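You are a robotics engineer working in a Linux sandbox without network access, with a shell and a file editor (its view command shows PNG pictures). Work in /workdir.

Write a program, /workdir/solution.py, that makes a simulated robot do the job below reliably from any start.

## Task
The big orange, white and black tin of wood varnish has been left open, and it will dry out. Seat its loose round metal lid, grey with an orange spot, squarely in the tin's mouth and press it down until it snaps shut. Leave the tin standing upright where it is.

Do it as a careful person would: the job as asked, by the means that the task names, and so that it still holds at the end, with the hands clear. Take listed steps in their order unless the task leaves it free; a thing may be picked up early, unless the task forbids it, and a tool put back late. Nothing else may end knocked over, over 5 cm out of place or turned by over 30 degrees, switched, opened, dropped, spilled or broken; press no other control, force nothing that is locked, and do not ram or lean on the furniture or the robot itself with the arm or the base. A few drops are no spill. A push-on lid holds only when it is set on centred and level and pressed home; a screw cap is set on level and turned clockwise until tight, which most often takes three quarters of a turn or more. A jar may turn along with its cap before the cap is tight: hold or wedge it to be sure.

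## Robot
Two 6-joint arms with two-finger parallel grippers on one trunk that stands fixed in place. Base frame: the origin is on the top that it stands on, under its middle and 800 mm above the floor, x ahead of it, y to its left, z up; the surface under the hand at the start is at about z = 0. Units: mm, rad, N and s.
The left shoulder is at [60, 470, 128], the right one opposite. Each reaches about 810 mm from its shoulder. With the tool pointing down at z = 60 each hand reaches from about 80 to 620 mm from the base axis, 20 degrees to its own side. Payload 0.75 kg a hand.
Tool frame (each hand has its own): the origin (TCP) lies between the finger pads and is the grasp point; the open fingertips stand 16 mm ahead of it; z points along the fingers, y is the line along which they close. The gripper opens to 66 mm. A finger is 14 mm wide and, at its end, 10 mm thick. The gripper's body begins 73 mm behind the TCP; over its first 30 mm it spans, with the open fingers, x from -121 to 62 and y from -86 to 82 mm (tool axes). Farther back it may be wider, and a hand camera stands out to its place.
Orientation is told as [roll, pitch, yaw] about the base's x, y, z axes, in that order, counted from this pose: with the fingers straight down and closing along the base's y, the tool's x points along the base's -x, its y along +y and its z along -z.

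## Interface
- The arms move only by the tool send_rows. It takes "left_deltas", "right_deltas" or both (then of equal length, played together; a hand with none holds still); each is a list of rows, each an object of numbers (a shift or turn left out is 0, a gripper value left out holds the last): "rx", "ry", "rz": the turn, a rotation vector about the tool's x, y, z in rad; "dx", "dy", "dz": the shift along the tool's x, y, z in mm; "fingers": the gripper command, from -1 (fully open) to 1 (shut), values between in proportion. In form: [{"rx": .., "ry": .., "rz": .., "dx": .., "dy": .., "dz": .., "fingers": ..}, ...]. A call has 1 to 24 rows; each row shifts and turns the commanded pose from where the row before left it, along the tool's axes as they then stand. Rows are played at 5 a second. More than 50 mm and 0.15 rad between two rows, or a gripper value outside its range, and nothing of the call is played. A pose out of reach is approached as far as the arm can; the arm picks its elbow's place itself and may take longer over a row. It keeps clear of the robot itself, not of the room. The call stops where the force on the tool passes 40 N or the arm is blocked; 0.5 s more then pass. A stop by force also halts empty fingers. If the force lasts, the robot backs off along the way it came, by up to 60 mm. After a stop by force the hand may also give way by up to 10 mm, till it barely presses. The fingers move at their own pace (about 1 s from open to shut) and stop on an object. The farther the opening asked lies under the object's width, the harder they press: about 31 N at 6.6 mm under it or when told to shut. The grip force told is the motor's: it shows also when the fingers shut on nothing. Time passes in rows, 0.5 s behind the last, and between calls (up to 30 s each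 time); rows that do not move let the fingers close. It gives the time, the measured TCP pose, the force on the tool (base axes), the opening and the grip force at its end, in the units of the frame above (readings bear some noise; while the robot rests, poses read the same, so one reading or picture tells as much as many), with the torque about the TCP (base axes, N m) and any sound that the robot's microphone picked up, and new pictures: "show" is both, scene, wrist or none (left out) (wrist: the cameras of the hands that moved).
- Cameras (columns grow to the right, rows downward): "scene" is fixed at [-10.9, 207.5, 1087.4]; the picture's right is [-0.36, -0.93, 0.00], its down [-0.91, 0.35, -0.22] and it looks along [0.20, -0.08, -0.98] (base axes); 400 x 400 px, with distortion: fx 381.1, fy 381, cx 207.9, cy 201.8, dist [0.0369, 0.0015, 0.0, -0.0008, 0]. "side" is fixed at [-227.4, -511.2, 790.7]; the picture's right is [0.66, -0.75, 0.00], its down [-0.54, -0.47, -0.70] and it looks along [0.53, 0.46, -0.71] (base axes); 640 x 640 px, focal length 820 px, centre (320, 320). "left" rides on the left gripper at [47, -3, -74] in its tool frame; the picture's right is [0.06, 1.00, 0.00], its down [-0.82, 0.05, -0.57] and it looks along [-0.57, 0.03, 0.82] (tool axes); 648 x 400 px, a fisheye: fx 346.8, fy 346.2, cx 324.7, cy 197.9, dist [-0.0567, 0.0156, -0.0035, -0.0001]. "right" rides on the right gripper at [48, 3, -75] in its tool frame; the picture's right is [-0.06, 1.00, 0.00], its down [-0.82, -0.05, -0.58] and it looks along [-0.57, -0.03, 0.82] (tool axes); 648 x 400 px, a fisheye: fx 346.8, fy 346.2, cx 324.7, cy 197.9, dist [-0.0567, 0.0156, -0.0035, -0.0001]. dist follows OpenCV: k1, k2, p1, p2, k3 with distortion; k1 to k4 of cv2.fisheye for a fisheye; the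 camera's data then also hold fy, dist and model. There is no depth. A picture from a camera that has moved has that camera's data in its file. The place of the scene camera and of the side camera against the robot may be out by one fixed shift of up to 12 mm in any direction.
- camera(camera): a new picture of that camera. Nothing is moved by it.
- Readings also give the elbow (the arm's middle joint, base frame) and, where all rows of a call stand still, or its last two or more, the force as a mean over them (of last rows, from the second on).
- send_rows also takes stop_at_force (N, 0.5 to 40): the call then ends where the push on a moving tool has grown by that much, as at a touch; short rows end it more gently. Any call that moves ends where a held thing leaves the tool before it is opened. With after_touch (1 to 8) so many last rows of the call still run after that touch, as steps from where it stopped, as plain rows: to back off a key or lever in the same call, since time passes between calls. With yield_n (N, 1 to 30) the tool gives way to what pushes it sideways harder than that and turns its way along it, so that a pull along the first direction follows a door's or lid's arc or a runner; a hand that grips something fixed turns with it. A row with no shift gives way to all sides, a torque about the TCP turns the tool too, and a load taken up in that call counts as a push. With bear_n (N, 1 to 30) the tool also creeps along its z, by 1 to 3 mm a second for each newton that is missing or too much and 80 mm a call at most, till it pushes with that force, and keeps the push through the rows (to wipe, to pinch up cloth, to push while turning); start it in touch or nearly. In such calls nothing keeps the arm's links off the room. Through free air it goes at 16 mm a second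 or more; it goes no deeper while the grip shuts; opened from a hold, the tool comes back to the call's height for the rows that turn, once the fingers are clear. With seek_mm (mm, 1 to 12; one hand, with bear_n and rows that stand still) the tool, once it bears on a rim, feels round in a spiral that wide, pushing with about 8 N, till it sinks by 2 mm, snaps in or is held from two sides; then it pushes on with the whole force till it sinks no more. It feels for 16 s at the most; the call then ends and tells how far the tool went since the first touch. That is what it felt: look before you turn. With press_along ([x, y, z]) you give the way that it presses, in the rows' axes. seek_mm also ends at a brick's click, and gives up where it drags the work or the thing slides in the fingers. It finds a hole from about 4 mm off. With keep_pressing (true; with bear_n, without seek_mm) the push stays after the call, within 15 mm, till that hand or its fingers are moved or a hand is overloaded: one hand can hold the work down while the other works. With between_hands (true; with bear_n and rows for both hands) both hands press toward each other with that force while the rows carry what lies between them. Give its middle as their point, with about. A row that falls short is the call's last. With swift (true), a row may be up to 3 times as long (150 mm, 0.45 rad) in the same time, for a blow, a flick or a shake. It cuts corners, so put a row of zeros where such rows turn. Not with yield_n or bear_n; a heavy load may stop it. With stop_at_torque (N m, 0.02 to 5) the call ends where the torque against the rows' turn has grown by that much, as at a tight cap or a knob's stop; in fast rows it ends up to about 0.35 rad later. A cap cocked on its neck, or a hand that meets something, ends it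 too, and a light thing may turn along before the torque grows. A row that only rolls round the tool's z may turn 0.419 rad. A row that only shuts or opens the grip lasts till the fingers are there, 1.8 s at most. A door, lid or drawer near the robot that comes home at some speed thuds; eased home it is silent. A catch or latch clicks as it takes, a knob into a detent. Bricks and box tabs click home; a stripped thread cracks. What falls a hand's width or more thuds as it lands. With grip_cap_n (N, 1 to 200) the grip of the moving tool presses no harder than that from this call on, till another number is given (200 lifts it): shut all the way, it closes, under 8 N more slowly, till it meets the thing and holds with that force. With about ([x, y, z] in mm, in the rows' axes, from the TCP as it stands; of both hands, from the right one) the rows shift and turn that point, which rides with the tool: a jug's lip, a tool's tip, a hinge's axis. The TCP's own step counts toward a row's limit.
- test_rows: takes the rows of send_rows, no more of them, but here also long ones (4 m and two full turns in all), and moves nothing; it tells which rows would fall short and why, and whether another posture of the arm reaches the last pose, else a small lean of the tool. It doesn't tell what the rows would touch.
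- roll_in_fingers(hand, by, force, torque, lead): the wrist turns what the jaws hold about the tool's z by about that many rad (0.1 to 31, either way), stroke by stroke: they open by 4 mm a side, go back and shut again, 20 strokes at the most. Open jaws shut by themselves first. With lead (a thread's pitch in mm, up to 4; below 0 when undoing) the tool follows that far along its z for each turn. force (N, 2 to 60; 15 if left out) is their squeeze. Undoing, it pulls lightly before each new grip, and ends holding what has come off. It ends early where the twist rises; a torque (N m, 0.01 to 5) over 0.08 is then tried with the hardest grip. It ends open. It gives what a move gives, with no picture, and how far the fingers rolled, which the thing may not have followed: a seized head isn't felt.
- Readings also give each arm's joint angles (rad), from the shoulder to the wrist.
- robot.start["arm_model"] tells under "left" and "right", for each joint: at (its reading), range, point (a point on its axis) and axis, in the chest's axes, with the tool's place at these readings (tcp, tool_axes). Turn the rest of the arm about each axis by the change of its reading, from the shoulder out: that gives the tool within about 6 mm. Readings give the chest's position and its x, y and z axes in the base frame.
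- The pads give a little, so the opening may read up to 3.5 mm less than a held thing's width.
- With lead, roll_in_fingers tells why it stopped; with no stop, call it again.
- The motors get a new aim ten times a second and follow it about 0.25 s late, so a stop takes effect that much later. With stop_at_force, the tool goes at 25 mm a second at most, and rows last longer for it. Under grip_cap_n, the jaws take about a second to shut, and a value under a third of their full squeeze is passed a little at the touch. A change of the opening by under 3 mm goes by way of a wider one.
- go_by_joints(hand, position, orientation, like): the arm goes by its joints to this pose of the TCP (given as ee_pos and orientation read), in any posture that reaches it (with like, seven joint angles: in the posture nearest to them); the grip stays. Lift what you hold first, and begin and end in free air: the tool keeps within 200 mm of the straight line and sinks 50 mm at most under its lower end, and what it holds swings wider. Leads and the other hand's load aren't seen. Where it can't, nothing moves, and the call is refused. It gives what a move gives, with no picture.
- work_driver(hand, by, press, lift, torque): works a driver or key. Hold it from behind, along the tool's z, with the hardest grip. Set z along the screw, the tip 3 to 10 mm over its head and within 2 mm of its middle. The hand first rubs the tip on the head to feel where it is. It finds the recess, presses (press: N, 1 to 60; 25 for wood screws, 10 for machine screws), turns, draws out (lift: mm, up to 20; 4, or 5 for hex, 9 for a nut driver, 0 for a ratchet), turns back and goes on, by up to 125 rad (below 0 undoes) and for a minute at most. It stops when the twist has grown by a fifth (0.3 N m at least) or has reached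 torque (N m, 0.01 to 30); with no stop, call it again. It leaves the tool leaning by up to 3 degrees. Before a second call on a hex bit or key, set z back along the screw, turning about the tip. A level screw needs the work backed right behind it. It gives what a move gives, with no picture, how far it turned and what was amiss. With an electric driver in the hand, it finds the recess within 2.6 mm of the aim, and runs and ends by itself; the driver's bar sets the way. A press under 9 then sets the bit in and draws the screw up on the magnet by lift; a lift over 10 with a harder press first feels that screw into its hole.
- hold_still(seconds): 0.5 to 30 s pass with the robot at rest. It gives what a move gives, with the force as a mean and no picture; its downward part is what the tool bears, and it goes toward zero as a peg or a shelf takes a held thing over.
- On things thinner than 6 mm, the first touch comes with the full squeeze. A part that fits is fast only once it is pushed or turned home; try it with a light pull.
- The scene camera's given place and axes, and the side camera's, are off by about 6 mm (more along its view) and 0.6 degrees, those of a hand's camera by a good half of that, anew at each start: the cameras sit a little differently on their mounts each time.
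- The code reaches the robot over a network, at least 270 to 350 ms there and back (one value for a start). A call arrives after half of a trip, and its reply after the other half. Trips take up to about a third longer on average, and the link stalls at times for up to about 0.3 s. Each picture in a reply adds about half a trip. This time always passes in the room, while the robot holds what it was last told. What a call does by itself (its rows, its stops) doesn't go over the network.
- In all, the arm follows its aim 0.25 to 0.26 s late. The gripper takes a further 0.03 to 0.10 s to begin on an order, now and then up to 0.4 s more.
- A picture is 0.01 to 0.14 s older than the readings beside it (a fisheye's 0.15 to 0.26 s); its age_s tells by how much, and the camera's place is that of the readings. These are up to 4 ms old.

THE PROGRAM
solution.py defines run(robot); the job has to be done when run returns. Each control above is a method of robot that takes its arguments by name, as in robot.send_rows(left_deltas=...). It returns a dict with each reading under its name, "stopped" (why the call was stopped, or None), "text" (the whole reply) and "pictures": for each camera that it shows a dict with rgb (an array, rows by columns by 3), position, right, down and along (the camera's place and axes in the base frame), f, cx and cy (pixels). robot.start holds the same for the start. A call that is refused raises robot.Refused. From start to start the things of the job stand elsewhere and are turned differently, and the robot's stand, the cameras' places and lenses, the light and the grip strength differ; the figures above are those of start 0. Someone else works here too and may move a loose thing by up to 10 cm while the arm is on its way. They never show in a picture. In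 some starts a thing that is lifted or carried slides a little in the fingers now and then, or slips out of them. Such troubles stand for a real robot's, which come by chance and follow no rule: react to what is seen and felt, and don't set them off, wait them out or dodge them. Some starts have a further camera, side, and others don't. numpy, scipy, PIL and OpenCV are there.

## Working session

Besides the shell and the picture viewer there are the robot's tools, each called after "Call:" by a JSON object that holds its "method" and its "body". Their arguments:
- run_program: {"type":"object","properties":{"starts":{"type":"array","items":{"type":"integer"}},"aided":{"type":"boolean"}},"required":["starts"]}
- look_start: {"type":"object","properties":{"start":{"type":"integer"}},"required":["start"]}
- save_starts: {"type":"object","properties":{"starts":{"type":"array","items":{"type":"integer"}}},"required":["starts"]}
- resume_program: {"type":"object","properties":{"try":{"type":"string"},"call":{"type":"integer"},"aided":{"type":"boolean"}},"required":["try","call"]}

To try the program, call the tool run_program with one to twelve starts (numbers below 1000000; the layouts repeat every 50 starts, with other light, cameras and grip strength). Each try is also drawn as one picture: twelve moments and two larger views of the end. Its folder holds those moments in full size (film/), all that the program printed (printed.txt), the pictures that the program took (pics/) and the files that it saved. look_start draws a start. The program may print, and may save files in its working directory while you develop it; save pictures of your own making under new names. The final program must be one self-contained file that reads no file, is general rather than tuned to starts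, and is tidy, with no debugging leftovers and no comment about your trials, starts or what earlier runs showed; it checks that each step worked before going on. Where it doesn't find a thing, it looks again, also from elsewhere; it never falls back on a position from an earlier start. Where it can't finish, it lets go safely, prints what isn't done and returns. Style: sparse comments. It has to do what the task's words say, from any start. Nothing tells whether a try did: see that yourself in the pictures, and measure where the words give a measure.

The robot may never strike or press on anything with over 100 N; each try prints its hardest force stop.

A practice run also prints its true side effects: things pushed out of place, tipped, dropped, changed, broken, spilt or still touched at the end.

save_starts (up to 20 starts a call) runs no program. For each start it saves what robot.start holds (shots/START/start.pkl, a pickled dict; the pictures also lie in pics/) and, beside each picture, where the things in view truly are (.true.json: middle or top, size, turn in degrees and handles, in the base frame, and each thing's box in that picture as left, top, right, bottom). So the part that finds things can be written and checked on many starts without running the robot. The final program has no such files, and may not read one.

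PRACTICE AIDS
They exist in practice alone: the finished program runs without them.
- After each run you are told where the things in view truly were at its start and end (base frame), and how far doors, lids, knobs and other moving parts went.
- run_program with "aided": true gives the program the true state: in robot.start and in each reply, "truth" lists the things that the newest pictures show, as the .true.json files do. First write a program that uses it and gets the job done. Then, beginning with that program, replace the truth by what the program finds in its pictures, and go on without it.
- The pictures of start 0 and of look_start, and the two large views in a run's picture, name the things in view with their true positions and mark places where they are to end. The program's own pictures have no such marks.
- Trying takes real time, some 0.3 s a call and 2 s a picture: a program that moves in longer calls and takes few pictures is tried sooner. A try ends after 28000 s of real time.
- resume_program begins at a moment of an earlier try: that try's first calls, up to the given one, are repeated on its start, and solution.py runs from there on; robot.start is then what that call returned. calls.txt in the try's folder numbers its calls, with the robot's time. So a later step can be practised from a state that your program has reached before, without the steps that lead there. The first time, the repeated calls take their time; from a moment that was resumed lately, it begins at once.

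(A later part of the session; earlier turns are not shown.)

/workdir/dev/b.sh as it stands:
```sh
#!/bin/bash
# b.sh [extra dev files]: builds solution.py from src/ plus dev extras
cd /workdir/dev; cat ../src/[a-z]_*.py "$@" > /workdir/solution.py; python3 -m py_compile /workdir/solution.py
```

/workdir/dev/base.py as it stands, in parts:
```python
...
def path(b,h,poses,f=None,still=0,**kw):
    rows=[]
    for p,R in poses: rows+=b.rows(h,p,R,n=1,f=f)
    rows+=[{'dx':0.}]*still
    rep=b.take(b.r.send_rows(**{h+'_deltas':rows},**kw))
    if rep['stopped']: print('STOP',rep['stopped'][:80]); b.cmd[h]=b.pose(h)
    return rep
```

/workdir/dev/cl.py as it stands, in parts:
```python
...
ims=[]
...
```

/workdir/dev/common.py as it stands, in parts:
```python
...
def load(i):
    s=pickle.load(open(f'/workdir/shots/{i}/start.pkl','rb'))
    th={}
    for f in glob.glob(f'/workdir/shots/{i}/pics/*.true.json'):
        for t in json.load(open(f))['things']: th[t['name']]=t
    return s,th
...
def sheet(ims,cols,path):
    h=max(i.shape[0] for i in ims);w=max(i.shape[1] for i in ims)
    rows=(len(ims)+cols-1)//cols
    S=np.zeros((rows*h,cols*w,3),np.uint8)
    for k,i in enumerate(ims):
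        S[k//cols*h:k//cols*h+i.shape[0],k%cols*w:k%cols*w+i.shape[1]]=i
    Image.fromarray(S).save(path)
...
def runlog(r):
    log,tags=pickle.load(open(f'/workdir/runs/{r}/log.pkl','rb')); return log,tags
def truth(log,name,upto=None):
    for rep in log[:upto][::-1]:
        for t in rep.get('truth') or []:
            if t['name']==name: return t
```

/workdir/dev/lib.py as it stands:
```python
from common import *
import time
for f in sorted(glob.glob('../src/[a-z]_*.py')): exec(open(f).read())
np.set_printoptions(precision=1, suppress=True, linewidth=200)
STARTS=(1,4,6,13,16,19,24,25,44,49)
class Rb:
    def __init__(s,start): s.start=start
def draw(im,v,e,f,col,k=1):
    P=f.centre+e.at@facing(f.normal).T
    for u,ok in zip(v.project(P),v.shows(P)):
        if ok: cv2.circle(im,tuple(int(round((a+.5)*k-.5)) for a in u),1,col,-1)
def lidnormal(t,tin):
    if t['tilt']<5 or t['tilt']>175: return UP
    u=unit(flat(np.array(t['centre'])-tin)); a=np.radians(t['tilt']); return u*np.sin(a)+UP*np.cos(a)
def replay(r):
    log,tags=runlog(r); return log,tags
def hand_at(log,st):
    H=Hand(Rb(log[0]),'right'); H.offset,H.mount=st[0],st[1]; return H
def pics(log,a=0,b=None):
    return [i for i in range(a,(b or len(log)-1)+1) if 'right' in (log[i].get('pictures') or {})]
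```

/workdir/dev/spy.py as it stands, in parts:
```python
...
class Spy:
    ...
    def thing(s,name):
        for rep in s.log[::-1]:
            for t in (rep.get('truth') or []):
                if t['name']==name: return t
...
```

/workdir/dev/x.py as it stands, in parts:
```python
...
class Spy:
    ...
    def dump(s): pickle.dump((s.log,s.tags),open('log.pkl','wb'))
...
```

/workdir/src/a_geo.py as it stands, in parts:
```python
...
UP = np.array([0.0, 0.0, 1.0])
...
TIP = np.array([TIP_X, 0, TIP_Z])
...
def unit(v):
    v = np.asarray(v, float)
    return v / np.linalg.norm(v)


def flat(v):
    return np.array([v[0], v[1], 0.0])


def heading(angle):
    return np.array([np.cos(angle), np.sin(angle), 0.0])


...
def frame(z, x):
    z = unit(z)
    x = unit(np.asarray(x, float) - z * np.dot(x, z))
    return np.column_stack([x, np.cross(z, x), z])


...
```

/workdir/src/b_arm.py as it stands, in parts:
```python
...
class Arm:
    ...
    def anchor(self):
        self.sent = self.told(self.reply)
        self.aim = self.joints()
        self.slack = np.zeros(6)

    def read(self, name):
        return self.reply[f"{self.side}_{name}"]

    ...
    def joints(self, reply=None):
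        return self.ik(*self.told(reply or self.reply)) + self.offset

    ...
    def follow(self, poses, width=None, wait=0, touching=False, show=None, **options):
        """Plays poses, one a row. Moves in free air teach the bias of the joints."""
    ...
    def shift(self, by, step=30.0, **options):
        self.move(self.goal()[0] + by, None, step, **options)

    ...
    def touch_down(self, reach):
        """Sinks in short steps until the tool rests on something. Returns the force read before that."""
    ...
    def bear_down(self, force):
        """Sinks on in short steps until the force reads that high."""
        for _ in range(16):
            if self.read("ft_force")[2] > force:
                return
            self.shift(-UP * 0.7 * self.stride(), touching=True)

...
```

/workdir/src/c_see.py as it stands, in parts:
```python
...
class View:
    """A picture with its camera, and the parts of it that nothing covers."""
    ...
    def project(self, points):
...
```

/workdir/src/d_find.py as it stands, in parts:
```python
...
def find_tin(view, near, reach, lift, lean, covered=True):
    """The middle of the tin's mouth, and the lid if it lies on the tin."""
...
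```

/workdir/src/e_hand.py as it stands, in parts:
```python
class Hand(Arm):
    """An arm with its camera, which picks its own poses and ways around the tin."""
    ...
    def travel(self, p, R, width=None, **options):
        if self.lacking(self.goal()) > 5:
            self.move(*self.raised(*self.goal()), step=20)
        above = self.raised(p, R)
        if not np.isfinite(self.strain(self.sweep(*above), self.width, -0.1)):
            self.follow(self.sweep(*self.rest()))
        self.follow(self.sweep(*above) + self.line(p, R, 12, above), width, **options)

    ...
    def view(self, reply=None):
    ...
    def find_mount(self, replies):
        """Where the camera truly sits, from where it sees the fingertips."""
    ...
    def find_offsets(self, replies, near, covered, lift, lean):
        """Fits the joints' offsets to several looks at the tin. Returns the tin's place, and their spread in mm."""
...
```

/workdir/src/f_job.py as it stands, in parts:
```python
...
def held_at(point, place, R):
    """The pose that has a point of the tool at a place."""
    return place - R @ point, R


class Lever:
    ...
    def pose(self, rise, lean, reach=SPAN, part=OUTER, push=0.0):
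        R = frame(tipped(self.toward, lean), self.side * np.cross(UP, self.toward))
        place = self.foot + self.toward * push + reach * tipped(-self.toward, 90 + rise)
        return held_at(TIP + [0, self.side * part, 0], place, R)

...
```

```bash
cd /workdir/dev; cat t7.py; python3 t7.py 2>&1 | tail -40; python3 - <<'E'
from lib import *
log,tags=runlog('023_start12')
print([ (i,x['taken']) for i,x in enumerate(log) if 'taken' in x][:3])
E
```

```text
from lib import *
for r in sorted(glob.glob('../runs/01[89]_*'))+sorted(glob.glob('../runs/0[2-9]*')):
    r=r.split('/')[-1]
    try: log,tags=runlog(r)
    except Exception: continue
    for i,rep in enumerate(log):
        if rep.get('heard'):
            print(r,i,repr(rep['heard']),[t[0] for t in tags if t[1]<=i<=t[2]])
            for j in range(i-3,i+2):
                L=truth(log,'lid',j+1); T=truth(log,'wood varnish tin',j+1)
                print('   ',j,'%.1f'%log[j]['time_s'],np.array(L['centre'])-T['centre'],L['tilt'],L['yaw'],'F',np.array(log[j].get('right_ft_force')),'z',log[j].get('right_ee_pos',[0,0,0])[2],(log[j].get('stopped') or '')[:20])
    36 121.7 [ -6. -32.  60.] 0 55.0 F [ 4.1 16.6  3.5] z 163.5 
    37 123.6 [ -6. -32.  60.] 0 55.0 F [0.7 3.8 5. ] z 117.1 
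    38 128.3 [ 0. -1. 60.] 0 56.0 F [ -5.1 -21.   -3.3] z 117.0 
    39 130.0 [ 0.  0. 60.] 0 56.0 F [ 4.8 17.4  1.9] z 116.4 
022_start31 58 'snap' ['press']
    55 148.2 [ 1.  0. 60.] 0 -62.0 F [-0.3  1.2  6.5] z 136.5 
    56 149.3 [ 1.  0. 60.] 0 -62.0 F [0.  2.2 9.7] z 135.3 
    57 150.4 [ 1.  0. 60.] 0 -62.0 F [ 1.1  0.  16.5] z 135.2 
    58 151.5 [ 1.  0. 60.] 0 -62.0 F [ 1.3  0.  21.2] z 135.1 
    59 152.6 [ 1.  0. 60.] 0 -62.0 F [ 1.   2.5 24.3] z 135.1 
023_start35 97 'snap' ['press']
    94 339.0 [-1. -2. 60.] 0 180.0 F [-0.9 -0.5  0.5] z 306.6 
    95 340.1 [-1. -2. 60.] 0 180.0 F [-0.7  0.1  0.3] z 306.6 
    96 341.1 [-1. -2. 60.] 0 180.0 F [-0.9 -0.3  0. ] z 306.6 
    97 342.1 [-1. -2. 60.] 0 180.0 F [-0.6  0.8  1.5] z 306.6 
    98 343.2 [-1. -2. 60.] 0 180.0 F [-1.   0.  -0.2] z 306.6 
023_start36 92 'snap' ['press']
    89 308.9 [ 0. -1. 60.] 0 -146.0 F [ 0.8 -0.3  0.2] z 305.8 
    90 309.9 [ 0. -1. 60.] 0 -146.0 F [ 1.9  0.2 -0.7] z 305.9 
    91 311.0 [ 0. -1. 60.] 0 -146.0 F [1.5 0.  0.9] z 305.9 
    92 312.1 [ 0. -1. 60.] 0 -146.0 F [1.3 0.1 0.9] z 305.9 
    93 313.1 [ 0. -1. 60.] 0 -146.0 F [1.1 0.3 0.6] z 305.9 
023_start37 59 'snap' ['press']
    56 158.7 [ 1.  0. 60.] 0 -39.0 F [1.5 3.7 7.9] z 139.0 
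    57 159.8 [ 1.  0. 60.] 0 -39.0 F [2.3 4.8 9.2] z 137.2 
    58 160.8 [ 1.  0. 60.] 0 -39.0 F [ 1.5  9.1 15.9] z 137.0 
    59 161.9 [ 1.  0. 60.] 0 -39.0 F [ 2.3  9.2 19.3] z 137.0 
    60 162.9 [ 1.  0. 60.] 0 -39.0 F [ 1.7  9.7 19.5] z 137.0 
023_start5 68 'snap' ['press']
    65 244.0 [ 0. -1. 60.] 0 -43.0 F [-0.5 -0.4 -0.2] z 307.3 
    66 245.1 [ 0. -1. 60.] 0 -43.0 F [-1.1 -0.3 -0.1] z 307.3 
    67 246.1 [ 0. -1. 60.] 0 -43.0 F [-0.5  0.  -0.3] z 307.3 
    68 247.2 [ 0. -1. 60.] 0 -43.0 F [-0.1 -0.6  0. ] z 307.3 
    69 248.3 [ 0. -1. 60.] 0 -43.0 F [-0.5  0.2  0.1] z 307.3 
023_start8 26 'snap' ['press']
    23 87.2 [ 0. -1. 60.] 0 -178.0 F [1.1 3.8 6.9] z 138.7 
    24 88.2 [ 0. -1. 60.] 0 -178.0 F [1.2 3.9 6.8] z 135.8 
    25 89.3 [ 0. -1. 60.] 0 -178.0 F [2.3 4.6 9.2] z 134.2 
    26 90.3 [ 0. -1. 60.] 0 -178.0 F [ 2.1  8.6 18.2] z 134.1 
    27 91.4 [ 0. -1. 60.] 0 -178.0 F [ 3.4 10.  18.3] z 134.3 
[(3, '')]
```

```bash
cd /workdir/dev; python3 - <<'E'
from lib import *
log,tags=runlog('023_start12')
st=[t for t in tags if t[0]=='press'][0][3]
open('x1.py','w').write(f'''
def run(robot):
    b=Spy(robot); b.start=dict(robot.start)
    s0=pickle.loads({pickle.dumps(log[0]["arm_model"])!r}); b.start["arm_model"]=s0
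    A=Hand(b,"right"); A.offset=np.array({st[0].tolist()}); A.anchor(); A.width=0
    def show(t):
        L,T=b.thing("lid"),b.thing("wood varnish tin")
        print(t,A.pose()[0],A.read("ft_force"),np.array(L["centre"])-T["centre"],T["centre"],A.heard)
    A.follow([],wait=1,show="wrist"); show("start")
    A.shift(-UP*16,step=5); show("down"); u=A.touch_down(25); show("touch")
    for k in range(3):
        A.shift(np.array([5.,0,0]),step=2,touching=True); show("drag")
    A.shift(UP*20,step=5); A.shift(np.array([-15.,0,0]),step=5); A.shift(-UP*12,step=5); u=A.touch_down(25)
    for f in (20,25,30):
        A.bear_down(u+f); show("press")
''')
E
./b.sh spy.py x1.py; sed -n 66,72p ../runs/023_start12/calls.txt
```

```text
66 178.3 s send_rows
67 179.4 s send_rows
68 180.8 s send_rows
69 182.9 s send_rows
70 184.9 s send_rows
71 187.0 s send_rows
72 189.9 s send_rows
```

Call:
{"method": "resume_program", "body": {"try": "023_start12", "call": 69, "aided": true}}

```text
start 12: the program ran to its end; ended at 209 s after 26 calls; force stops 0; side effects: small paint tin/cap is still touched; picture: runs/024_start12/film.png
truly, at the start (base frame, mm): wood varnish tin middle [62.0, -122.0, 59.0], turned -81.0 degrees; plywood offcut middle [410.0, 495.0, 5.0], turned -145.0 degrees; model table middle [310.0, 325.0, 51.0], turned 172.0 degrees; plywood offcut middle [385.0, 550.0, 5.0], turned 160.0 degrees; paint mixing cup middle [260.0, 435.0, 23.0], turned -180.0 degrees; beeswax block middle [275.0, 540.0, 11.0], turned -85.0 degrees; battery charger middle [520.0, 550.0, 14.0], turned -90.0 degrees; model stool middle [480.0, 290.0, 38.0], turned -168.0 degrees; sanding block middle [425.0, 660.0, 15.0], turned -176.0 degrees; sponge middle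 [275.0, 655.0, 16.0]; charging lead middle [602.0, 310.0, 2.0]; blue art brush middle [430.0, 205.0, 5.0], turned -3.0 degrees; rinsing glass middle [265.0, 205.0, 46.0], turned 180.0 degrees; red art brush middle [425.0, 165.0, 5.0], turned 3.0 degrees; small wooden chair middle [627.0, -531.0, 165.0], turned 174.0 degrees; lid of the red paint middle [430.0, 95.0, 45.0], turned 180.0 degrees
truly, at the end (base frame, mm): wood varnish tin middle [36.0, -110.0, 59.0], turned -83.0 degrees; lid middle [36.0, -110.0, 119.0], turned 150.0 degrees; model table middle [310.0, 325.0, 51.0], turned 172.0 degrees; paint mixing cup middle [260.0, 435.0, 23.0], turned -180.0 degrees; beeswax block middle [275.0, 540.0, 11.0], turned -85.0 degrees; lid of the green paint middle [270.0, 95.0, 45.0], turned 180.0 degrees; plywood offcut middle [410.0, 495.0, 5.0], turned -145.0 degrees; pot of green paint middle [270.0, 95.0, 24.0], turned 180.0 degrees; plywood offcut middle [385.0, 550.0, 5.0], turned 160.0 degrees; model stool middle [480.0, 290.0, 38.0], turned -168.0 degrees; sponge middle [275.0, 655.0, 16.0]; rinsing glass middle [265.0, 205.0, 46.0], turned 180.0 degrees; battery charger middle [520.0, 550.0, 14.0], turned -90.0 degrees; lid of the blue paint middle [350.0, 95.0, 45.0], turned 180.0 degrees; sanding block middle [425.0, 660.0, 15.0], turned -176.0 degrees; pot of blue paint middle [350.0, 95.0, 24.0], turned 180.0 degrees
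truly, parts that move: turntable plate turns from 0 (shut) to 90 (open) degrees: 0 at the start, 0 to 0 on the way, 0 at the end; teach arm fore link turns from 0 (shut) to 100 (open) degrees: 0 at the start, 0 to 0 on the way, 0 at the end; teach arm hand turns from 0 (shut) to 110 (open) degrees: 0 at the start, 0 to 0 on the way, 0 at the end; teach arm upper link turns from 0 (shut) to 60 (open) degrees: -0 at the start, -0 to -0 on the way, -0 at the end
start [  32.4 -112.9  166.7] [-0.9, 2.2, -8.3] [ 0.  0. 60.] [36.0, -111.0, 59.0] 
down [  32.8 -112.3  155.8] [0.3, 4.3, 5.8] [ 0.  0. 60.] [36.0, -111.0, 59.0] 
touch [  32.4 -112.1  139.8] [1.0, 2.9, 19.5] [ 0.  0. 60.] [36.0, -111.0, 59.0] 
drag [  32.9 -112.1  140.1] [-4.3, 14.2, 5.0] [ 0.  0. 60.] [36.0, -111.0, 59.0] 
drag [  37.7 -111.9  140.1] [-4.4, 13.9, 5.4] [ 0.  0. 60.] [36.0, -111.0, 59.0] 
drag [  42.9 -111.7  140.2] [-4.8, 14.2, 4.8] [ 0.  0. 60.] [36.0, -111.0, 59.0] 
press [  31.  -112.5  139.7] [-0.2, 2.3, 27.0] [ 0.  0. 60.] [36.0, -111.0, 59.0] 
press [  31.1 -112.4  139.6] [1.1, 1.1, 35.0] [ 0.  0. 60.] [36.0, -110.0, 59.0] 
press [  31.1 -112.3  139.5] [1.1, 0.0, 38.8] [ 0.  0. 60.] [36.0, -110.0, 59.0]
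```

```bash
cd /workdir/dev; python3 - <<'E'
s=open('x1.py').read()
s=s[:s.index('    A.shift(-UP*16')]+'''    L=np.array(b.thing("lid")["centre"])+[-7,1,0]
    A.travel(*held_at(TIP,L+UP*60,frame(-UP,heading(-1.6))),width=0,wait=4); A.shift(-UP*48,step=10)
    u=A.touch_down(25); show("touch")
    for k in range(3):
        A.shift(np.array([5.,0,0]),step=2,touching=True); show("drag")
    A.shift(UP*30,step=5,show="wrist"); show("end")
'''
open('x2.py','w').write(s)
E
./b.sh spy.py x2.py
```

```text
(no output)
```

Call:
{"method": "resume_program", "body": {"try": "023_start12", "call": 53, "aided": true}}

```text
start 12: the program ran to its end; ended at 177 s after 15 calls; force stops 0; side effects: none; picture: runs/025_start12/film.png
truly, at the start (base frame, mm): wood varnish tin middle [62.0, -122.0, 59.0], turned -81.0 degrees; plywood offcut middle [410.0, 495.0, 5.0], turned -145.0 degrees; model table middle [310.0, 325.0, 51.0], turned 172.0 degrees; plywood offcut middle [385.0, 550.0, 5.0], turned 160.0 degrees; paint mixing cup middle [260.0, 435.0, 23.0], turned -180.0 degrees; beeswax block middle [275.0, 540.0, 11.0], turned -85.0 degrees; battery charger middle [520.0, 550.0, 14.0], turned -90.0 degrees; model stool middle [480.0, 290.0, 38.0], turned -168.0 degrees; sanding block middle [425.0, 660.0, 15.0], turned -176.0 degrees; sponge middle [275.0, 655.0, 16.0]; charging lead middle [602.0, 310.0, 2.0]; blue art brush middle [430.0, 205.0, 5.0], turned -3.0 degrees; rinsing glass middle [265.0, 205.0, 46.0], turned 180.0 degrees; red art brush middle [425.0, 165.0, 5.0], turned 3.0 degrees; small wooden chair middle [627.0, -531.0, 165.0], turned 174.0 degrees; lid of the red paint middle [430.0, 95.0, 45.0], turned 180.0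 degrees
truly, at the end (base frame, mm): wood varnish tin middle [36.0, -111.0, 59.0], turned -83.0 degrees; lid middle [36.0, -111.0, 119.0], turned 150.0 degrees; model table middle [310.0, 325.0, 51.0], turned 172.0 degrees; paint mixing cup middle [260.0, 435.0, 23.0], turned -180.0 degrees; lid of the green paint middle [270.0, 95.0, 45.0], turned 180.0 degrees; beeswax block middle [275.0, 540.0, 11.0], turned -85.0 degrees; pot of green paint middle [270.0, 95.0, 24.0], turned 180.0 degrees; plywood offcut middle [410.0, 495.0, 5.0], turned -145.0 degrees; plywood offcut middle [385.0, 550.0, 5.0], turned 160.0 degrees; model stool middle [480.0, 290.0, 38.0], turned -168.0 degrees; sponge middle [275.0, 655.0, 16.0]; rinsing glass middle [265.0, 205.0, 46.0], turned 180.0 degrees; lid of the blue paint middle [350.0, 95.0, 45.0], turned 180.0 degrees; battery charger middle [520.0, 550.0, 14.0], turned -90.0 degrees; sanding block middle [425.0, 660.0, 15.0], turned -176.0 degrees; pot of blue paint middle [350.0, 95.0, 24.0], turned 180.0 degrees
truly, parts that move: turntable plate turns from 0 (shut) to 90 (open) degrees: 0 at the start, 0 to 0 on the way, 0 at the end; teach arm fore link turns from 0 (shut) to 100 (open) degrees: 0 at the start, 0 to 0 on the way, 0 at the end; teach arm hand turns from 0 (shut) to 110 (open) degrees: 0 at the start, 0 to 0 on the way, 0 at the end; teach arm upper link turns from 0 (shut) to 60 (open) degrees: -0 at the start, -0 to -0 on the way, -0 at the end
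start [   9.7 -133.   277. ] [-0.5, 4.7, -3.8] [ 1.  0. 60.] [36.0, -111.0, 59.0] 
touch [  29.  -106.3  139.3] [-1.3, 3.6, 18.2] [ 1.  0. 60.] [36.0, -111.0, 59.0] snap
drag [  31.7 -105.6  139.7] [-3.7, 13.9, 6.0] [ 1.  0. 60.] [36.0, -111.0, 59.0] snap
drag [  37.5 -105.2  140.1] [-4.5, 12.7, 3.8] [ 0.  0. 60.] [36.0, -111.0, 59.0] snap
drag [  42.6 -105.2  140.4] [-4.8, 15.4, 6.5] [ 0.  0. 60.] [36.0, -111.0, 59.0] snap
end [  47.3 -106.   166.9] [-1.6, 0.9, -9.1] [ 0.  0. 60.] [36.0, -111.0, 59.0] snap
```

Call:
{"method": "resume_program", "body": {"try": "023_start12", "call": 46, "aided": true}}

```text
start 12: the program ran to its end; ended at 147 s after 12 calls; force stops 0; side effects: none; picture: runs/026_start12/film.png
truly, at the start (base frame, mm): wood varnish tin middle [62.0, -122.0, 59.0], turned -81.0 degrees; plywood offcut middle [410.0, 495.0, 5.0], turned -145.0 degrees; model table middle [310.0, 325.0, 51.0], turned 172.0 degrees; plywood offcut middle [385.0, 550.0, 5.0], turned 160.0 degrees; paint mixing cup middle [260.0, 435.0, 23.0], turned -180.0 degrees; beeswax block middle [275.0, 540.0, 11.0], turned -85.0 degrees; battery charger middle [520.0, 550.0, 14.0], turned -90.0 degrees; model stool middle [480.0, 290.0, 38.0], turned -168.0 degrees; sanding block middle [425.0, 660.0, 15.0], turned -176.0 degrees; sponge middle [275.0, 655.0, 16.0]; charging lead middle [602.0, 310.0, 2.0]; blue art brush middle [430.0, 205.0, 5.0], turned -3.0 degrees; rinsing glass middle [265.0, 205.0, 46.0], turned 180.0 degrees; red art brush middle [425.0, 165.0, 5.0], turned 3.0 degrees; small wooden chair middle [627.0, -531.0, 165.0], turned 174.0 degrees; lid of the red paint middle [430.0, 95.0, 45.0], turned 180.0 degrees
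truly, at the end (base frame, mm): wood varnish tin middle [42.0, -118.0, 59.0], turned -84.0 degrees; lid middle [66.0, -136.0, 119.0], turned 149.0 degrees; model table middle [310.0, 325.0, 51.0], turned 172.0 degrees; paint mixing cup middle [260.0, 435.0, 23.0], turned -180.0 degrees; beeswax block middle [275.0, 540.0, 11.0], turned -85.0 degrees; lid of the green paint middle [270.0, 95.0, 45.0], turned 180.0 degrees; plywood offcut middle [410.0, 495.0, 5.0], turned -145.0 degrees; plywood offcut middle [385.0, 550.0, 5.0], turned 160.0 degrees; pot of green paint middle [270.0, 95.0, 24.0], turned 180.0 degrees; model stool middle [480.0, 290.0, 38.0], turned -168.0 degrees; sponge middle [275.0, 655.0, 16.0]; rinsing glass middle [265.0, 205.0, 46.0], turned 180.0 degrees; lid of the blue paint middle [350.0, 95.0, 45.0], turned 180.0 degrees; battery charger middle [520.0, 550.0, 14.0], turned -90.0 degrees; sanding block middle [425.0, 660.0, 15.0], turned -176.0 degrees; pot of blue paint middle [350.0, 95.0, 24.0], turned 180.0 degrees
truly, parts that move: turntable plate turns from 0 (shut) to 90 (open) degrees: 0 at the start, 0 to 0 on the way, 0 at the end; teach arm fore link turns from 0 (shut) to 100 (open) degrees: 0 at the start, 0 to 0 on the way, 0 at the end; teach arm hand turns from 0 (shut) to 110 (open) degrees: 0 at the start, 0 to 0 on the way, 0 at the end; teach arm upper link turns from 0 (shut) to 60 (open) degrees: -0 at the start, -0 to -0 on the way, -0 at the end
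start [   7.7 -127.6  268.8] [3.5, -8.4, -4.8] [ 14. -18.  60.] [42.0, -118.0, 59.0] 
touch [  49.2 -131.2  139.2] [-0.5, 5.1, 17.4] [ 14. -18.  60.] [42.0, -118.0, 59.0] 
drag [  49.6 -130.9  139.3] [-3.9, 8.9, 12.0] [ 14. -18.  60.] [42.0, -118.0, 59.0] 
drag [  54.1 -130.3  139.4] [-4.7, 10.5, 9.4] [ 18. -17.  60.] [42.0, -118.0, 59.0] 
drag [  58.6 -130.1  139.4] [-3.9, 5.6, 7.5] [ 23. -17.  60.] [42.0, -118.0, 59.0] 
end [  62.6 -131.7  168.2] [-0.3, 0.8, -10.1] [ 24. -18.  60.] [42.0, -118.0, 59.0]
```

```bash
cd /workdir/dev
cat cl.py; cat > pr.py <<'E'
from lib import *
import sys
# pr.py run nth: replay of a prepare
r=sys.argv[1]; log,tags=runlog(r); ims=[]
for n in map(int,sys.argv[2:]):
    t=[t for t in tags if t[0]=='prepare'][n]
    idx=[(i,s) for i in range(t[1],t[2]+1) for s in('left','right') if s in (log[i].get('pictures') or {}) and i>0]
    side=idx[0][1]; H=Hand(Rb(log[0]),side); reps=[log[i] for i,_ in idx]
    H.find_mount(reps); T=truth(log,'wood varnish tin',t[2]); L=truth(log,'lid',t[2]); top=flat(T['centre'])+UP*117; cov=L['centre'][2]>100
    tin=top+[5,5,0]
    for lift,lean in ((36,.1),(12,.04),(12,.03),(12,.03)):
        tin,spread=H.find_offsets(reps,tin,cov,lift,lean); print(side,'mount',H.mount,'tin err',tin-top,'spread %.1f'%spread,np.degrees(H.offset))
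    for rep in reps:
        v=H.view(rep); f=find_tin(v,tin,42,12,.03,cov); im=rep['pictures'][side]['rgb'].copy()
        im=cv2.resize(im,None,fx=2,fy=2,interpolation=cv2.INTER_CUBIC)
        for k,x in enumerate(f):
            if x:
                ref=top if k==0 else flat(L['centre'])+UP*120
                print('   ',k,'d %.0f'%np.linalg.norm(v.eye-x.centre),'ray',unit(x.centre-v.eye)*100,'err',x.centre-ref,'n',x.normal[:2]*57,'%.2f'%x.score,'q',np.round(H.joints(rep),2).tolist())
                draw(im,v,x.edges,x,(0,255,0) if k==0 else (255,0,255),2)
        c=(v.project(top-UP*30)*2).astype(int); x0,y0=np.clip(c[0]-200,0,1296-400),np.clip(c[1]-200,0,400)
        ims.append(im[y0:y0+400,x0:x0+400])
sheet(ims,4,'v.png')
E
rm -f v.png; python3 pr.py 023_start35 1 4; cp v.png v1.png; python3 pr.py 023_start36 0 3
```

```text
from lib import *
import sys
ims=[]
for r in sys.argv[1:]:
    log,tags=runlog(r)
    for t in [t for t in tags if t[0]=='look_close']:
        H=hand_at(log,t[3]); i=t[2]; v=H.view(log[i]); L=truth(log,'lid',i+1); T=flat(truth(log,'wood varnish tin',i+1)['centre'])
        c=np.array(L['centre'])-T+flat(t[3][2])+UP; n=lidnormal(L,T)
        if L['tilt']>170: f=find_level(v,LID_BACK,c,20,12,.02)
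        elif L['tilt']<5: f=find_level(v,LID_FACE,c,20,12,.02)
        else: f=refit_leaning(v,Found(c,n,0,LID_FACE))
        im=cv2.resize(log[i]['pictures']['right']['rgb'],None,fx=2,fy=2,interpolation=cv2.INTER_CUBIC); im[cv2.resize(v.open,None,fx=2,fy=2)<.5]//=2
        if f:
            draw(im,v,f.edges,f,(0,255,0),2); print(r,i,f.centre-c,np.degrees(f.normal-n),'%.2f'%f.score,end=' ')
            if f.edges is LID_FACE: g=v.fit(SPOT,f,.005,20); print('spot only',g.centre-c,end='')
            print()
        u=np.clip((v.project(c)*2).astype(int),[330,280],[1296-330,800-280]); ims.append(label(im[u[1]-280:u[1]+280,u[0]-330:u[0]+330],f'{r} {i}'))
sheet(ims,3,'v.png')
left mount [-6.4  1.8  6.1] tin err [-8.  -4.4  0. ] spread 10.7 [-0.1 -0.9  0.2 -1.3  1.2 -1.4]
left mount [-6.4  1.8  6.1] tin err [-7.2 -4.   0. ] spread 7.1 [-0.  -0.9  0.  -1.2  1.3 -1.7]
left mount [-6.4  1.8  6.1] tin err [-7.3 -3.8  0. ] spread 7.1 [-0.  -0.8 -0.  -1.2  1.3 -1.9]
left mount [-6.4  1.8  6.1] tin err [-7.3 -3.7  0. ] spread 7.1 [-0.  -0.9 -0.  -1.2  1.3 -1.9]
    0 d 233 ray [ -4.9   0.5 -99.9] err [-7.7 -3.5  1.6] n [-0.1  0.1] 0.91 q [-1.22, 0.34, -0.51, -0.29, 1.74, -1.64]
    1 d 232 ray [  0.3 -12.8 -99.2] err [-7.6 -2.4  1.3] n [-0.1  0. ] 0.92 q [-1.22, 0.34, -0.51, -0.29, 1.74, -1.64]
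    0 d 245 ray [-21.5 -61.9 -75.5] err [-7.4 -1.7  0.7] n [-0.4  0.7] 0.83 q [-0.7, -0.12, 0.32, -0.83, 1.37, -0.73]
    1 d 263 ray [-15.7 -70.5 -69.2] err [-8.  -3.5  0.6] n [0.5 0.1] 0.92 q [-0.7, -0.12, 0.32, -0.83, 1.37, -0.73]
    0 d 246 ray [-66.6 -17.5 -72.5] err [-7.2 -3.4  0.2] n [1.  0.3] 0.79 q [-0.72, 0.47, -0.31, -0.8, 1.78, -1.59]
    1 d 245 ray [-62.6 -30.7 -71.7] err [-8.3 -3.4  0.3] n [-0.3 -0.7] 0.92 q [-0.72, 0.47, -0.31, -0.8, 1.78, -1.59]
    0 d 190 ray [-52.5  38.3 -76. ] err [ -5.7 -10.4  -2. ] n [0.1 0.5] 0.71 q [-1.11, 0.77, -0.85, -0.43, 2.01, -2.62]
    1 d 174 ray [-51.8  28.5 -80.7] err [-8.3 -1.3 -1.5] n [-1.1  0.1] 0.92 q [-1.11, 0.77, -0.85, -0.43, 2.01, -2.62]
left mount [-5.9  2.3  6.5] tin err [-7.  -3.3  0. ] spread 2.5 [ 0.  -0.7 -0.4 -1.1  1.7 -2.2]
left mount [-5.9  2.3  6.5] tin err [-7.6 -4.4  0. ] spread 7.3 [-0.  -0.8 -0.3 -1.2  1.6 -1.8]
left mount [-5.9  2.3  6.5] tin err [-7.8 -4.1  0. ] spread 6.6 [-0.  -0.7 -0.4 -1.2  1.7 -1.9]
left mount [-5.9  2.3  6.5] tin err [-8.2 -4.1  0. ] spread 6.3 [-0.  -0.7 -0.3 -1.3  1.7 -1.8]
    0 d 234 ray [ -5.6  -0.3 -99.8] err [-7.9 -4.   2.6] n [-0.1  0.1] 0.92 q [-1.27, 0.17, -0.3, -0.19, 1.51, -2.33]
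    1 d 233 ray [ -0.4 -13.6 -99.1] err [-7.7 -3.   1.7] n [-0.3  0. ] 0.92 q [-1.27, 0.17, -0.3, -0.19, 1.51, -2.33]
    0 d 237 ray [-22.9 -62.4 -74.7] err [-8.7 -0.2  1.2] n [0.1 1.1] 0.82 q [-0.87, -0.02, 0.12, -0.56, 1.42, -0.11]
    1 d 257 ray [-16.8 -71.1 -68.3] err [-9.4 -2.5  0.3] n [-0.1  0.2] 0.92 q [-0.87, -0.02, 0.12, -0.56, 1.42, -0.11]
    0 d 243 ray [-68.1 -18.7 -70.8] err [-6.9 -3.8  0.8] n [1.1 0.7] 0.81 q [-0.74, 0.31, -0.14, -0.73, 1.57, -2.24]
    1 d 242 ray [-64.  -32.1 -69.9] err [-8.2 -4.   1. ] n [ 0.1 -0.5] 0.90 q [-0.74, 0.31, -0.14, -0.73, 1.57, -2.24]
    0 d 188 ray [-54.9  41.2 -72.7] err [ -7.4 -10.7  -1.9] n [0.5 0. ] 0.69 q [-1.11, 0.78, -0.85, -0.4, 1.97, -2.6]
    1 d 172 ray [-54.6  31.8 -77.5] err [-10.1  -1.3  -1.5] n [-1.   0.2] 0.92 q [-1.11, 0.78, -0.85, -0.4, 1.97, -2.6]
right mount [-0.1 -0.9  4.2] tin err [-4.8  0.5  0. ] spread 4.3 [-0.1 -0.5 -0.7  1.3  0.1  1.5]
right mount [-0.1 -0.9  4.2] tin err [ 1.7 -2.4  0. ] spread 0.9 [ 0.  -0.3 -0.4 -0.1 -0.2  2.7]
right mount [-0.1 -0.9  4.2] tin err [ 1.8 -2.7  0. ] spread 0.9 [ 0.  -0.3 -0.4 -0.2 -0.1  2.7]
right mount [-0.1 -0.9  4.2] tin err [ 1.8 -2.5  0. ] spread 0.8 [ 0.  -0.3 -0.4 -0.2 -0.2  2.7]
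    0 d 220 ray [ 18.3  36.1 -91.5] err [ 1.9 -1.9 -0.6] n [-0.3 -1. ] 0.91 q [1.28, 0.59, -0.78, 0.25, 1.56, 0.98]
    0 d 236 ray [-11.3  61.7 -77.9] err [ 1.3 -1.2 -0.8] n [-0.3 -0.5] 0.78 q [1.01, 0.42, -0.37, 0.63, 1.36, 0.55]
    0 d 232 ray [-60.3  12.7 -78.7] err [ 2.1 -3.   0. ] n [0.2 0.4] 0.81 q [0.94, 0.79, -0.91, 0.75, 1.64, 2.6]
    0 d 246 ray [ 52.7  41.9 -73.9] err [ 2.4 -2.9 -0.8] n [-0.3 -0.3] 0.78 q [1.58, 0.18, -0.1, -0.21, 0.94, 2.03]
right mount [ 0.7 -0.9  4.4] tin err [-4.1 -0.3  0. ] spread 5.5 [-0.1 -0.7 -0.6  1.   0.4  1.9]
right mount [ 0.7 -0.9  4.4] tin err [ 2.1 -1.3  0. ] spread 1.3 [-0.  -0.4 -0.4 -0.2 -0.3  3.3]
right mount [ 0.7 -0.9  4.4] tin err [ 2.1 -1.2  0. ] spread 1.4 [-0.  -0.4 -0.4 -0.2 -0.3  3.4]
right mount [ 0.7 -0.9  4.4] tin err [ 2.2 -1.1  0. ] spread 1.4 [-0.  -0.4 -0.4 -0.2 -0.3  3.4]
    0 d 206 ray [ 20.4  48.3 -85.1] err [ 1.7 -0.2 -0.4] n [-0.4 -1.1] 0.77 q [1.25, 0.42, -0.41, 0.28, 1.36, 1.38]
    0 d 226 ray [ -3.5  70.2 -71.1] err [ 1.9 -0.4 -0.1] n [-0.5 -0.2] 0.78 q [0.99, 0.17, 0.15, 0.86, 1.01, 1.39]
    0 d 207 ray [-61.2  20.2 -76.5] err [ 3.2 -1.2  0.3] n [0.  0.6] 0.80 q [0.94, 0.8, -0.87, 0.68, 1.73, 2.45]
    0 d 235 ray [ 53.1  51.9 -67. ] err [ 2.3 -2.6 -0.3] n [-0.2 -0.3] 0.77 q [1.57, 0.27, -0.21, -0.22, 1.18, 1.52]
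```

View /workdir/dev/v1.png

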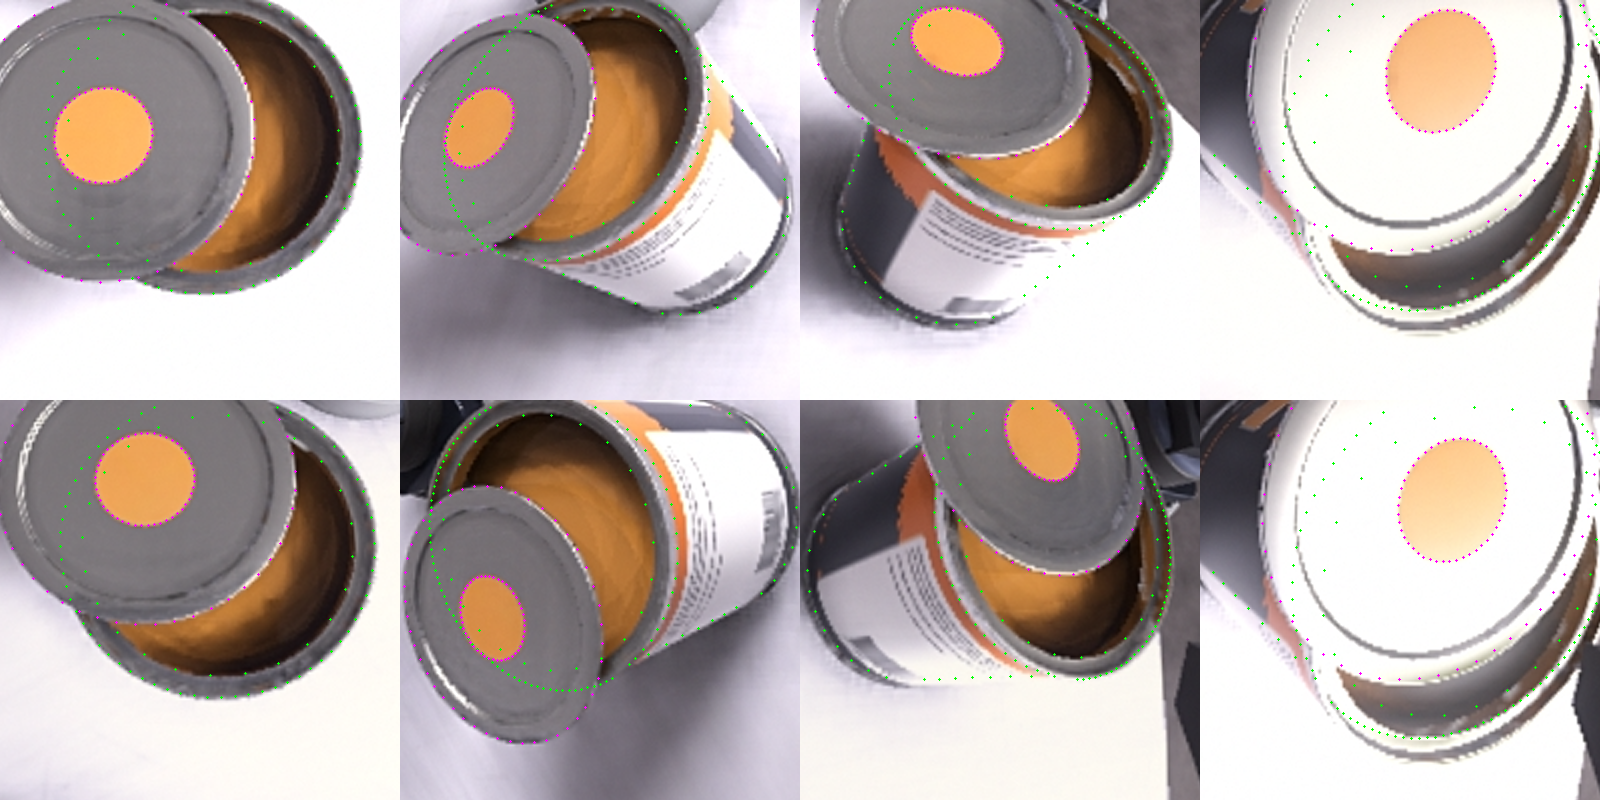

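```bash
cd /workdir/dev; python3 - <<'E'
s=open('pr.py').read()
s=s.replace("    tin=top+[5,5,0]\n","""    sc=[log[i]['pictures']['scene'] for i in range(max(1,t[1]),t[2]+1) if 'scene' in (log[i].get('pictures') or {})][0]
    sv=View(sc,t[3][3]); mid=np.array([250,-100,117]); tin=(find_tin(sv,mid,400,1,.01,False)[0] or find_tin(sv,mid,400,1,.01)[0]).centre; print('scene err',tin-top)
    if side=='right': H.offset=t[3][0]
    print('covered',cov,bool(find_tin(H.view(reps[0]),tin,66,36,.1)[1]))
""")
open('pr.py','w').write(s)
E
rm -f v.png; python3 pr.py 023_start36 0 1
```

```text
scene err [-11.    6.5  -0.2]
covered False False
right mount [-0.1 -0.9  4.2] tin err [ 8.  23.4  0. ] spread 10.6 [-0.  -0.7 -0.9  0.9 -4.1  6. ]
right mount [-0.1 -0.9  4.2] tin err [ 9.2 23.1  0. ] spread 10.6 [-0.1 -0.5 -1.1  0.8 -4.   6.6]
right mount [-0.1 -0.9  4.2] tin err [ 8.3 20.5  0. ] spread 11.7 [-0.  -0.6 -1.   0.8 -3.5  5.9]
right mount [-0.1 -0.9  4.2] tin err [ 4.9 13.7  0. ] spread 9.3 [ 0.1 -0.8 -0.9  0.6 -2.3  4. ]
    0 d 219 ray [ 18.9  40.2 -89.6] err [ 1.5 12.1 11.7] n [-0.2 -2.8] 0.75 q [1.28, 0.59, -0.79, 0.27, 1.53, 1.0]
    0 d 247 ray [ -8.3  63.5 -76.8] err [ 7.8 15.9 -0.3] n [-1.2  4.4] 0.65 q [1.01, 0.41, -0.38, 0.64, 1.33, 0.57]
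    0 d 232 ray [-59.5  17.6 -78.4] err [ 6.2 11.8 10.5] n [-0.1 -1.4] 0.81 q [0.94, 0.79, -0.92, 0.77, 1.6, 2.62]
    0 d 263 ray [ 50.2  44.4 -74.3] err [ 2.4 14.9 -3.6] n [4.2 1. ] 0.67 q [1.58, 0.17, -0.1, -0.19, 0.9, 2.05]
scene err [-11.    6.6  -0.2]
covered False False
right mount [ 0.  -0.9  3.9] tin err [17.  25.3  0. ] spread 16.7 [-0.1 -0.8 -1.1  0.5 -4.8  6.9]
right mount [ 0.  -0.9  3.9] tin err [15.7 20.3  0. ] spread 14.9 [-0.1 -0.7 -1.   0.7 -3.6  5.7]
right mount [ 0.  -0.9  3.9] tin err [0.8 7.7 0. ] spread 6.4 [ 0.  -1.1 -0.5  0.7 -1.2  2. ]
right mount [ 0.  -0.9  3.9] tin err [-0.3 -0.3  0. ] spread 6.4 [-0.  -0.3 -0.6  0.4 -0.2  1.8]
    0 d 215 ray [ 15.8  43.3 -88.8] err [-1.  -0.5  2.1] n [ 0.2 -1.1] 0.73 q [1.27, 0.61, -0.77, 0.26, 1.63, 0.87]
    0 d 235 ray [ -9.8  67.6 -73.1] err [-0.   1.7  2.8] n [-0.4 -2.1] 0.79 q [0.98, 0.37, -0.24, 0.71, 1.32, 0.63]
    0 d 221 ray [-60.2  16.8 -78. ] err [ 1.3 -1.   3. ] n [ 0.4 -0.5] 0.82 q [0.93, 0.8, -0.89, 0.76, 1.69, 2.49]
    0 d 242 ray [ 52.6  48.6 -69.8] err [-1.  -1.3  0.4] n [-0.2 -0.3] 0.78 q [1.56, 0.25, -0.21, -0.16, 1.12, 1.56]
```

View /workdir/dev/v.png

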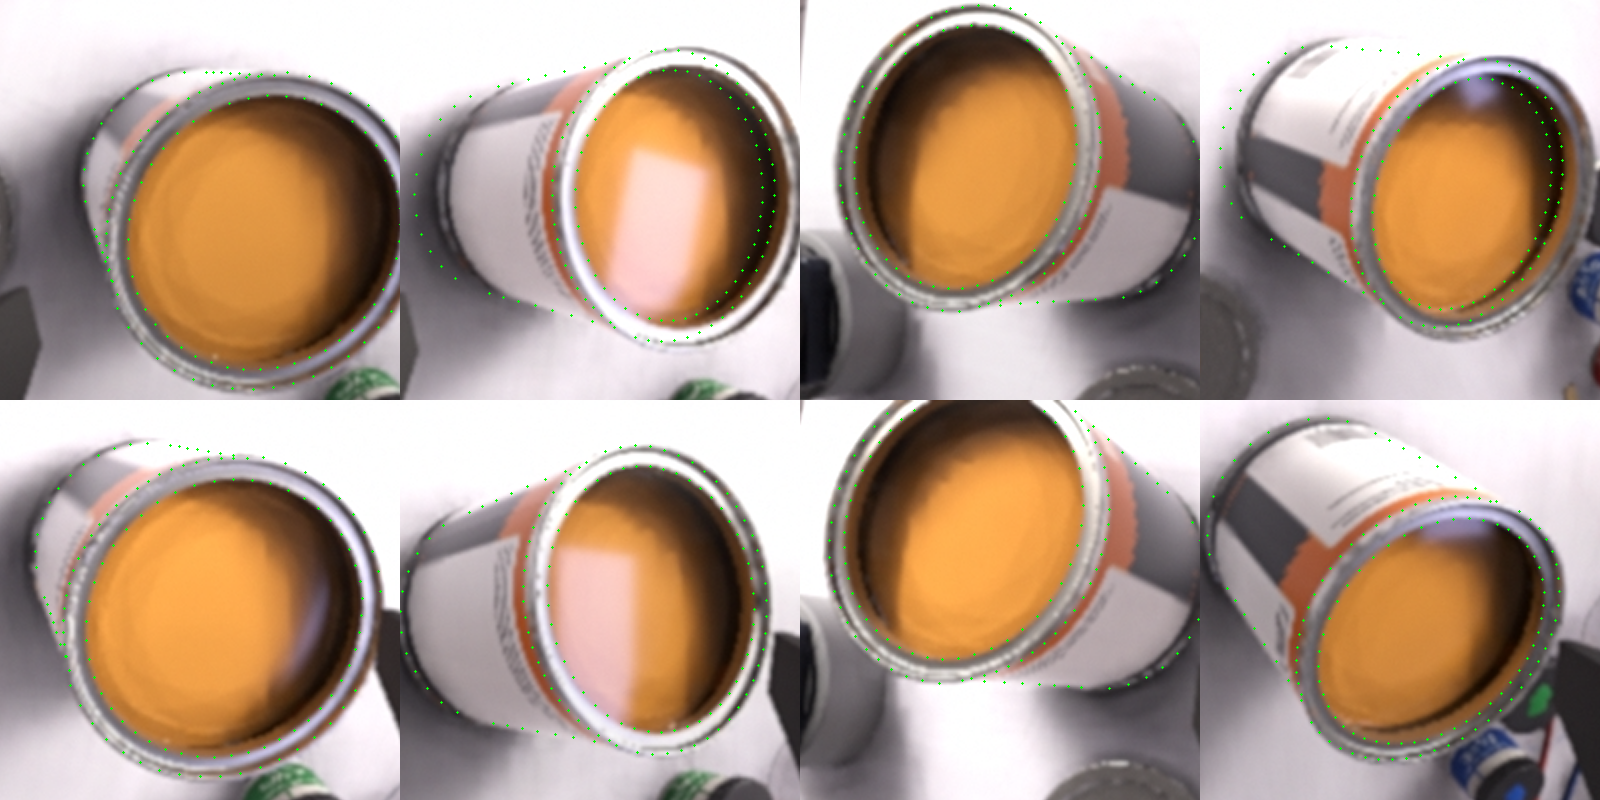

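```bash
cd /workdir/dev; cat > t8.py <<'E'
from lib import *
import sys
# calibration robustness over all logged prepares
CACHE='/tmp/prep.pkl'
if len(sys.argv)>1 and sys.argv[1]=='new' or not os.path.exists(CACHE):
    C=[]
    for r in sorted(glob.glob('../runs/01[89]_*'))+sorted(glob.glob('../runs/0[2-9]*')):
        r=r.split('/')[-1]
        try: log,tags=runlog(r)
        except Exception: continue
        for t in [t for t in tags if t[0]=='prepare']:
            idx=[(i,s) for i in range(t[1],t[2]+1) for s in('left','right') if s in (log[i].get('pictures') or {}) and i>0]
            T=truth(log,'wood varnish tin',t[2]); L=truth(log,'lid',t[2])
            if len(idx)<3 or not T: continue
            key=(r.split('_')[1],idx[0][1])
            if sum(c[0]==key for c in C)>=1+(key[0]=='start36'): continue
            st={k:v for k,v in log[0].items() if k!='pictures'}
            C.append((key,st,[log[i] for i,_ in idx],flat(T['centre'])+UP*117,bool(L) and L['centre'][2]>100))
    pickle.dump(C,open(CACHE,'wb'))
C=pickle.load(open(CACHE,'rb')); rng=np.random.default_rng(0); t0=time.time()
for key,st,reps,top,cov in C:
    out=[]; H=Hand(Rb(st),key[1]); H.find_mount(reps)
    for k in range(3):
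        H.offset=np.zeros(6); tin=top+flat(rng.normal(0,12,3))
        try:
            for lift,lean in ((36,.1),(12,.04),(12,.03),(12,.03)): tin,spread=H.find_offsets(reps,tin,cov,lift,lean)
            out.append('%s %.1f%s'%((tin-top)[:2],spread,'!' if spread>4 else ''))
        except Setback as e: out.append('FAIL!')
    print(key,'cov' if cov else '',' | '.join(out))
print('%.0fs'%(time.time()-t0))
E
python3 t8.py new
```

```text
('start18', 'right')  [ 3.2 -4.4] 1.4 | [ 3.2 -4.3] 1.4 | [ 3.2 -4.3] 1.5
('start44', 'right') cov [-1.7  2.2] 1.8 | [-1.5  2.3] 1.8 | [-1.5  2.1] 1.9
('start7', 'right')  [-7.1  2.3] 7.0! | [-7.1  2.4] 7.1! | [-5.7  1.2] 2.2
('start14', 'right')  [ 3.4 -1.7] 2.2 | [ 3.5 -1.7] 2.2 | [ 3.5 -1.7] 2.3
('start4', 'right')  [-6.7 -0.6] 1.1 | [-6.7 -0.5] 1.0 | [-6.6 -0.5] 1.1
('start22', 'right') cov [ 0.4 -1.3] 3.7 | [ 0.6 -1.3] 3.9 | [ 0.9 -1.2] 3.9
('start12', 'right')  [-7.1  1.3] 0.8 | [-7.   1.3] 0.9 | [-7.   1.3] 0.8
('start24', 'right')  [ 1.8 -3.7] 1.1 | [ 1.8 -3.7] 1.1 | [ 1.8 -3.7] 1.1
('start25', 'right')  [-1.5  2.2] 1.9 | [-1.5  2.3] 1.9 | [-1.5  2.2] 2.0
('start37', 'right')  [ 9.9 -1. ] 1.0 | [ 9.9 -0.8] 0.9 | [10.  -0.6] 0.9
('start5', 'right')  [-14.4  -2.4] 5.0! | [-5.9 -0.6] 0.9 | [-2.4  1.4] 1.4
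('start29', 'right')  [-6.1  4.9] 2.0 | [-6.1  4.9] 2.0 | [-6.1  4.8] 2.0
('start31', 'right')  [-6.1 -2. ] 1.4 | [-6.1 -1.9] 1.4 | [-6.  -1.9] 1.4
('start35', 'right')  [ 3.1 -1.5] 2.0 | [ 3.  -1.4] 2.0 | [ 3.1 -1.4] 2.0
('start35', 'left') cov [-7.5 -3.6] 7.1! | [-7.4 -3.6] 7.1! | [-7.4 -3.7] 7.1!
('start36', 'right')  [ 1.9 -2.7] 1.0 | [ 2.1 -2.7] 1.0 | [ 1.9 -2.8] 1.0
('start36', 'right')  [ 2.  -2.5] 1.2 | [ 2.1 -2.5] 1.2 | [ 2.  -2.6] 1.2
('start36', 'left') cov [9.7 4.3] 1.6 | [10.1  4.2] 1.7 | [9.8 4.3] 1.7
('start5', 'left') cov [-7.2 -3.3] 7.3! | [-7.5 -3.2] 7.0! | [-7.5 -3.2] 7.1!
('start8', 'right') cov [-2.5  9.2] 1.6 | [-2.5  9.2] 1.6 | [-2.5  9. ] 1.6
159s
```

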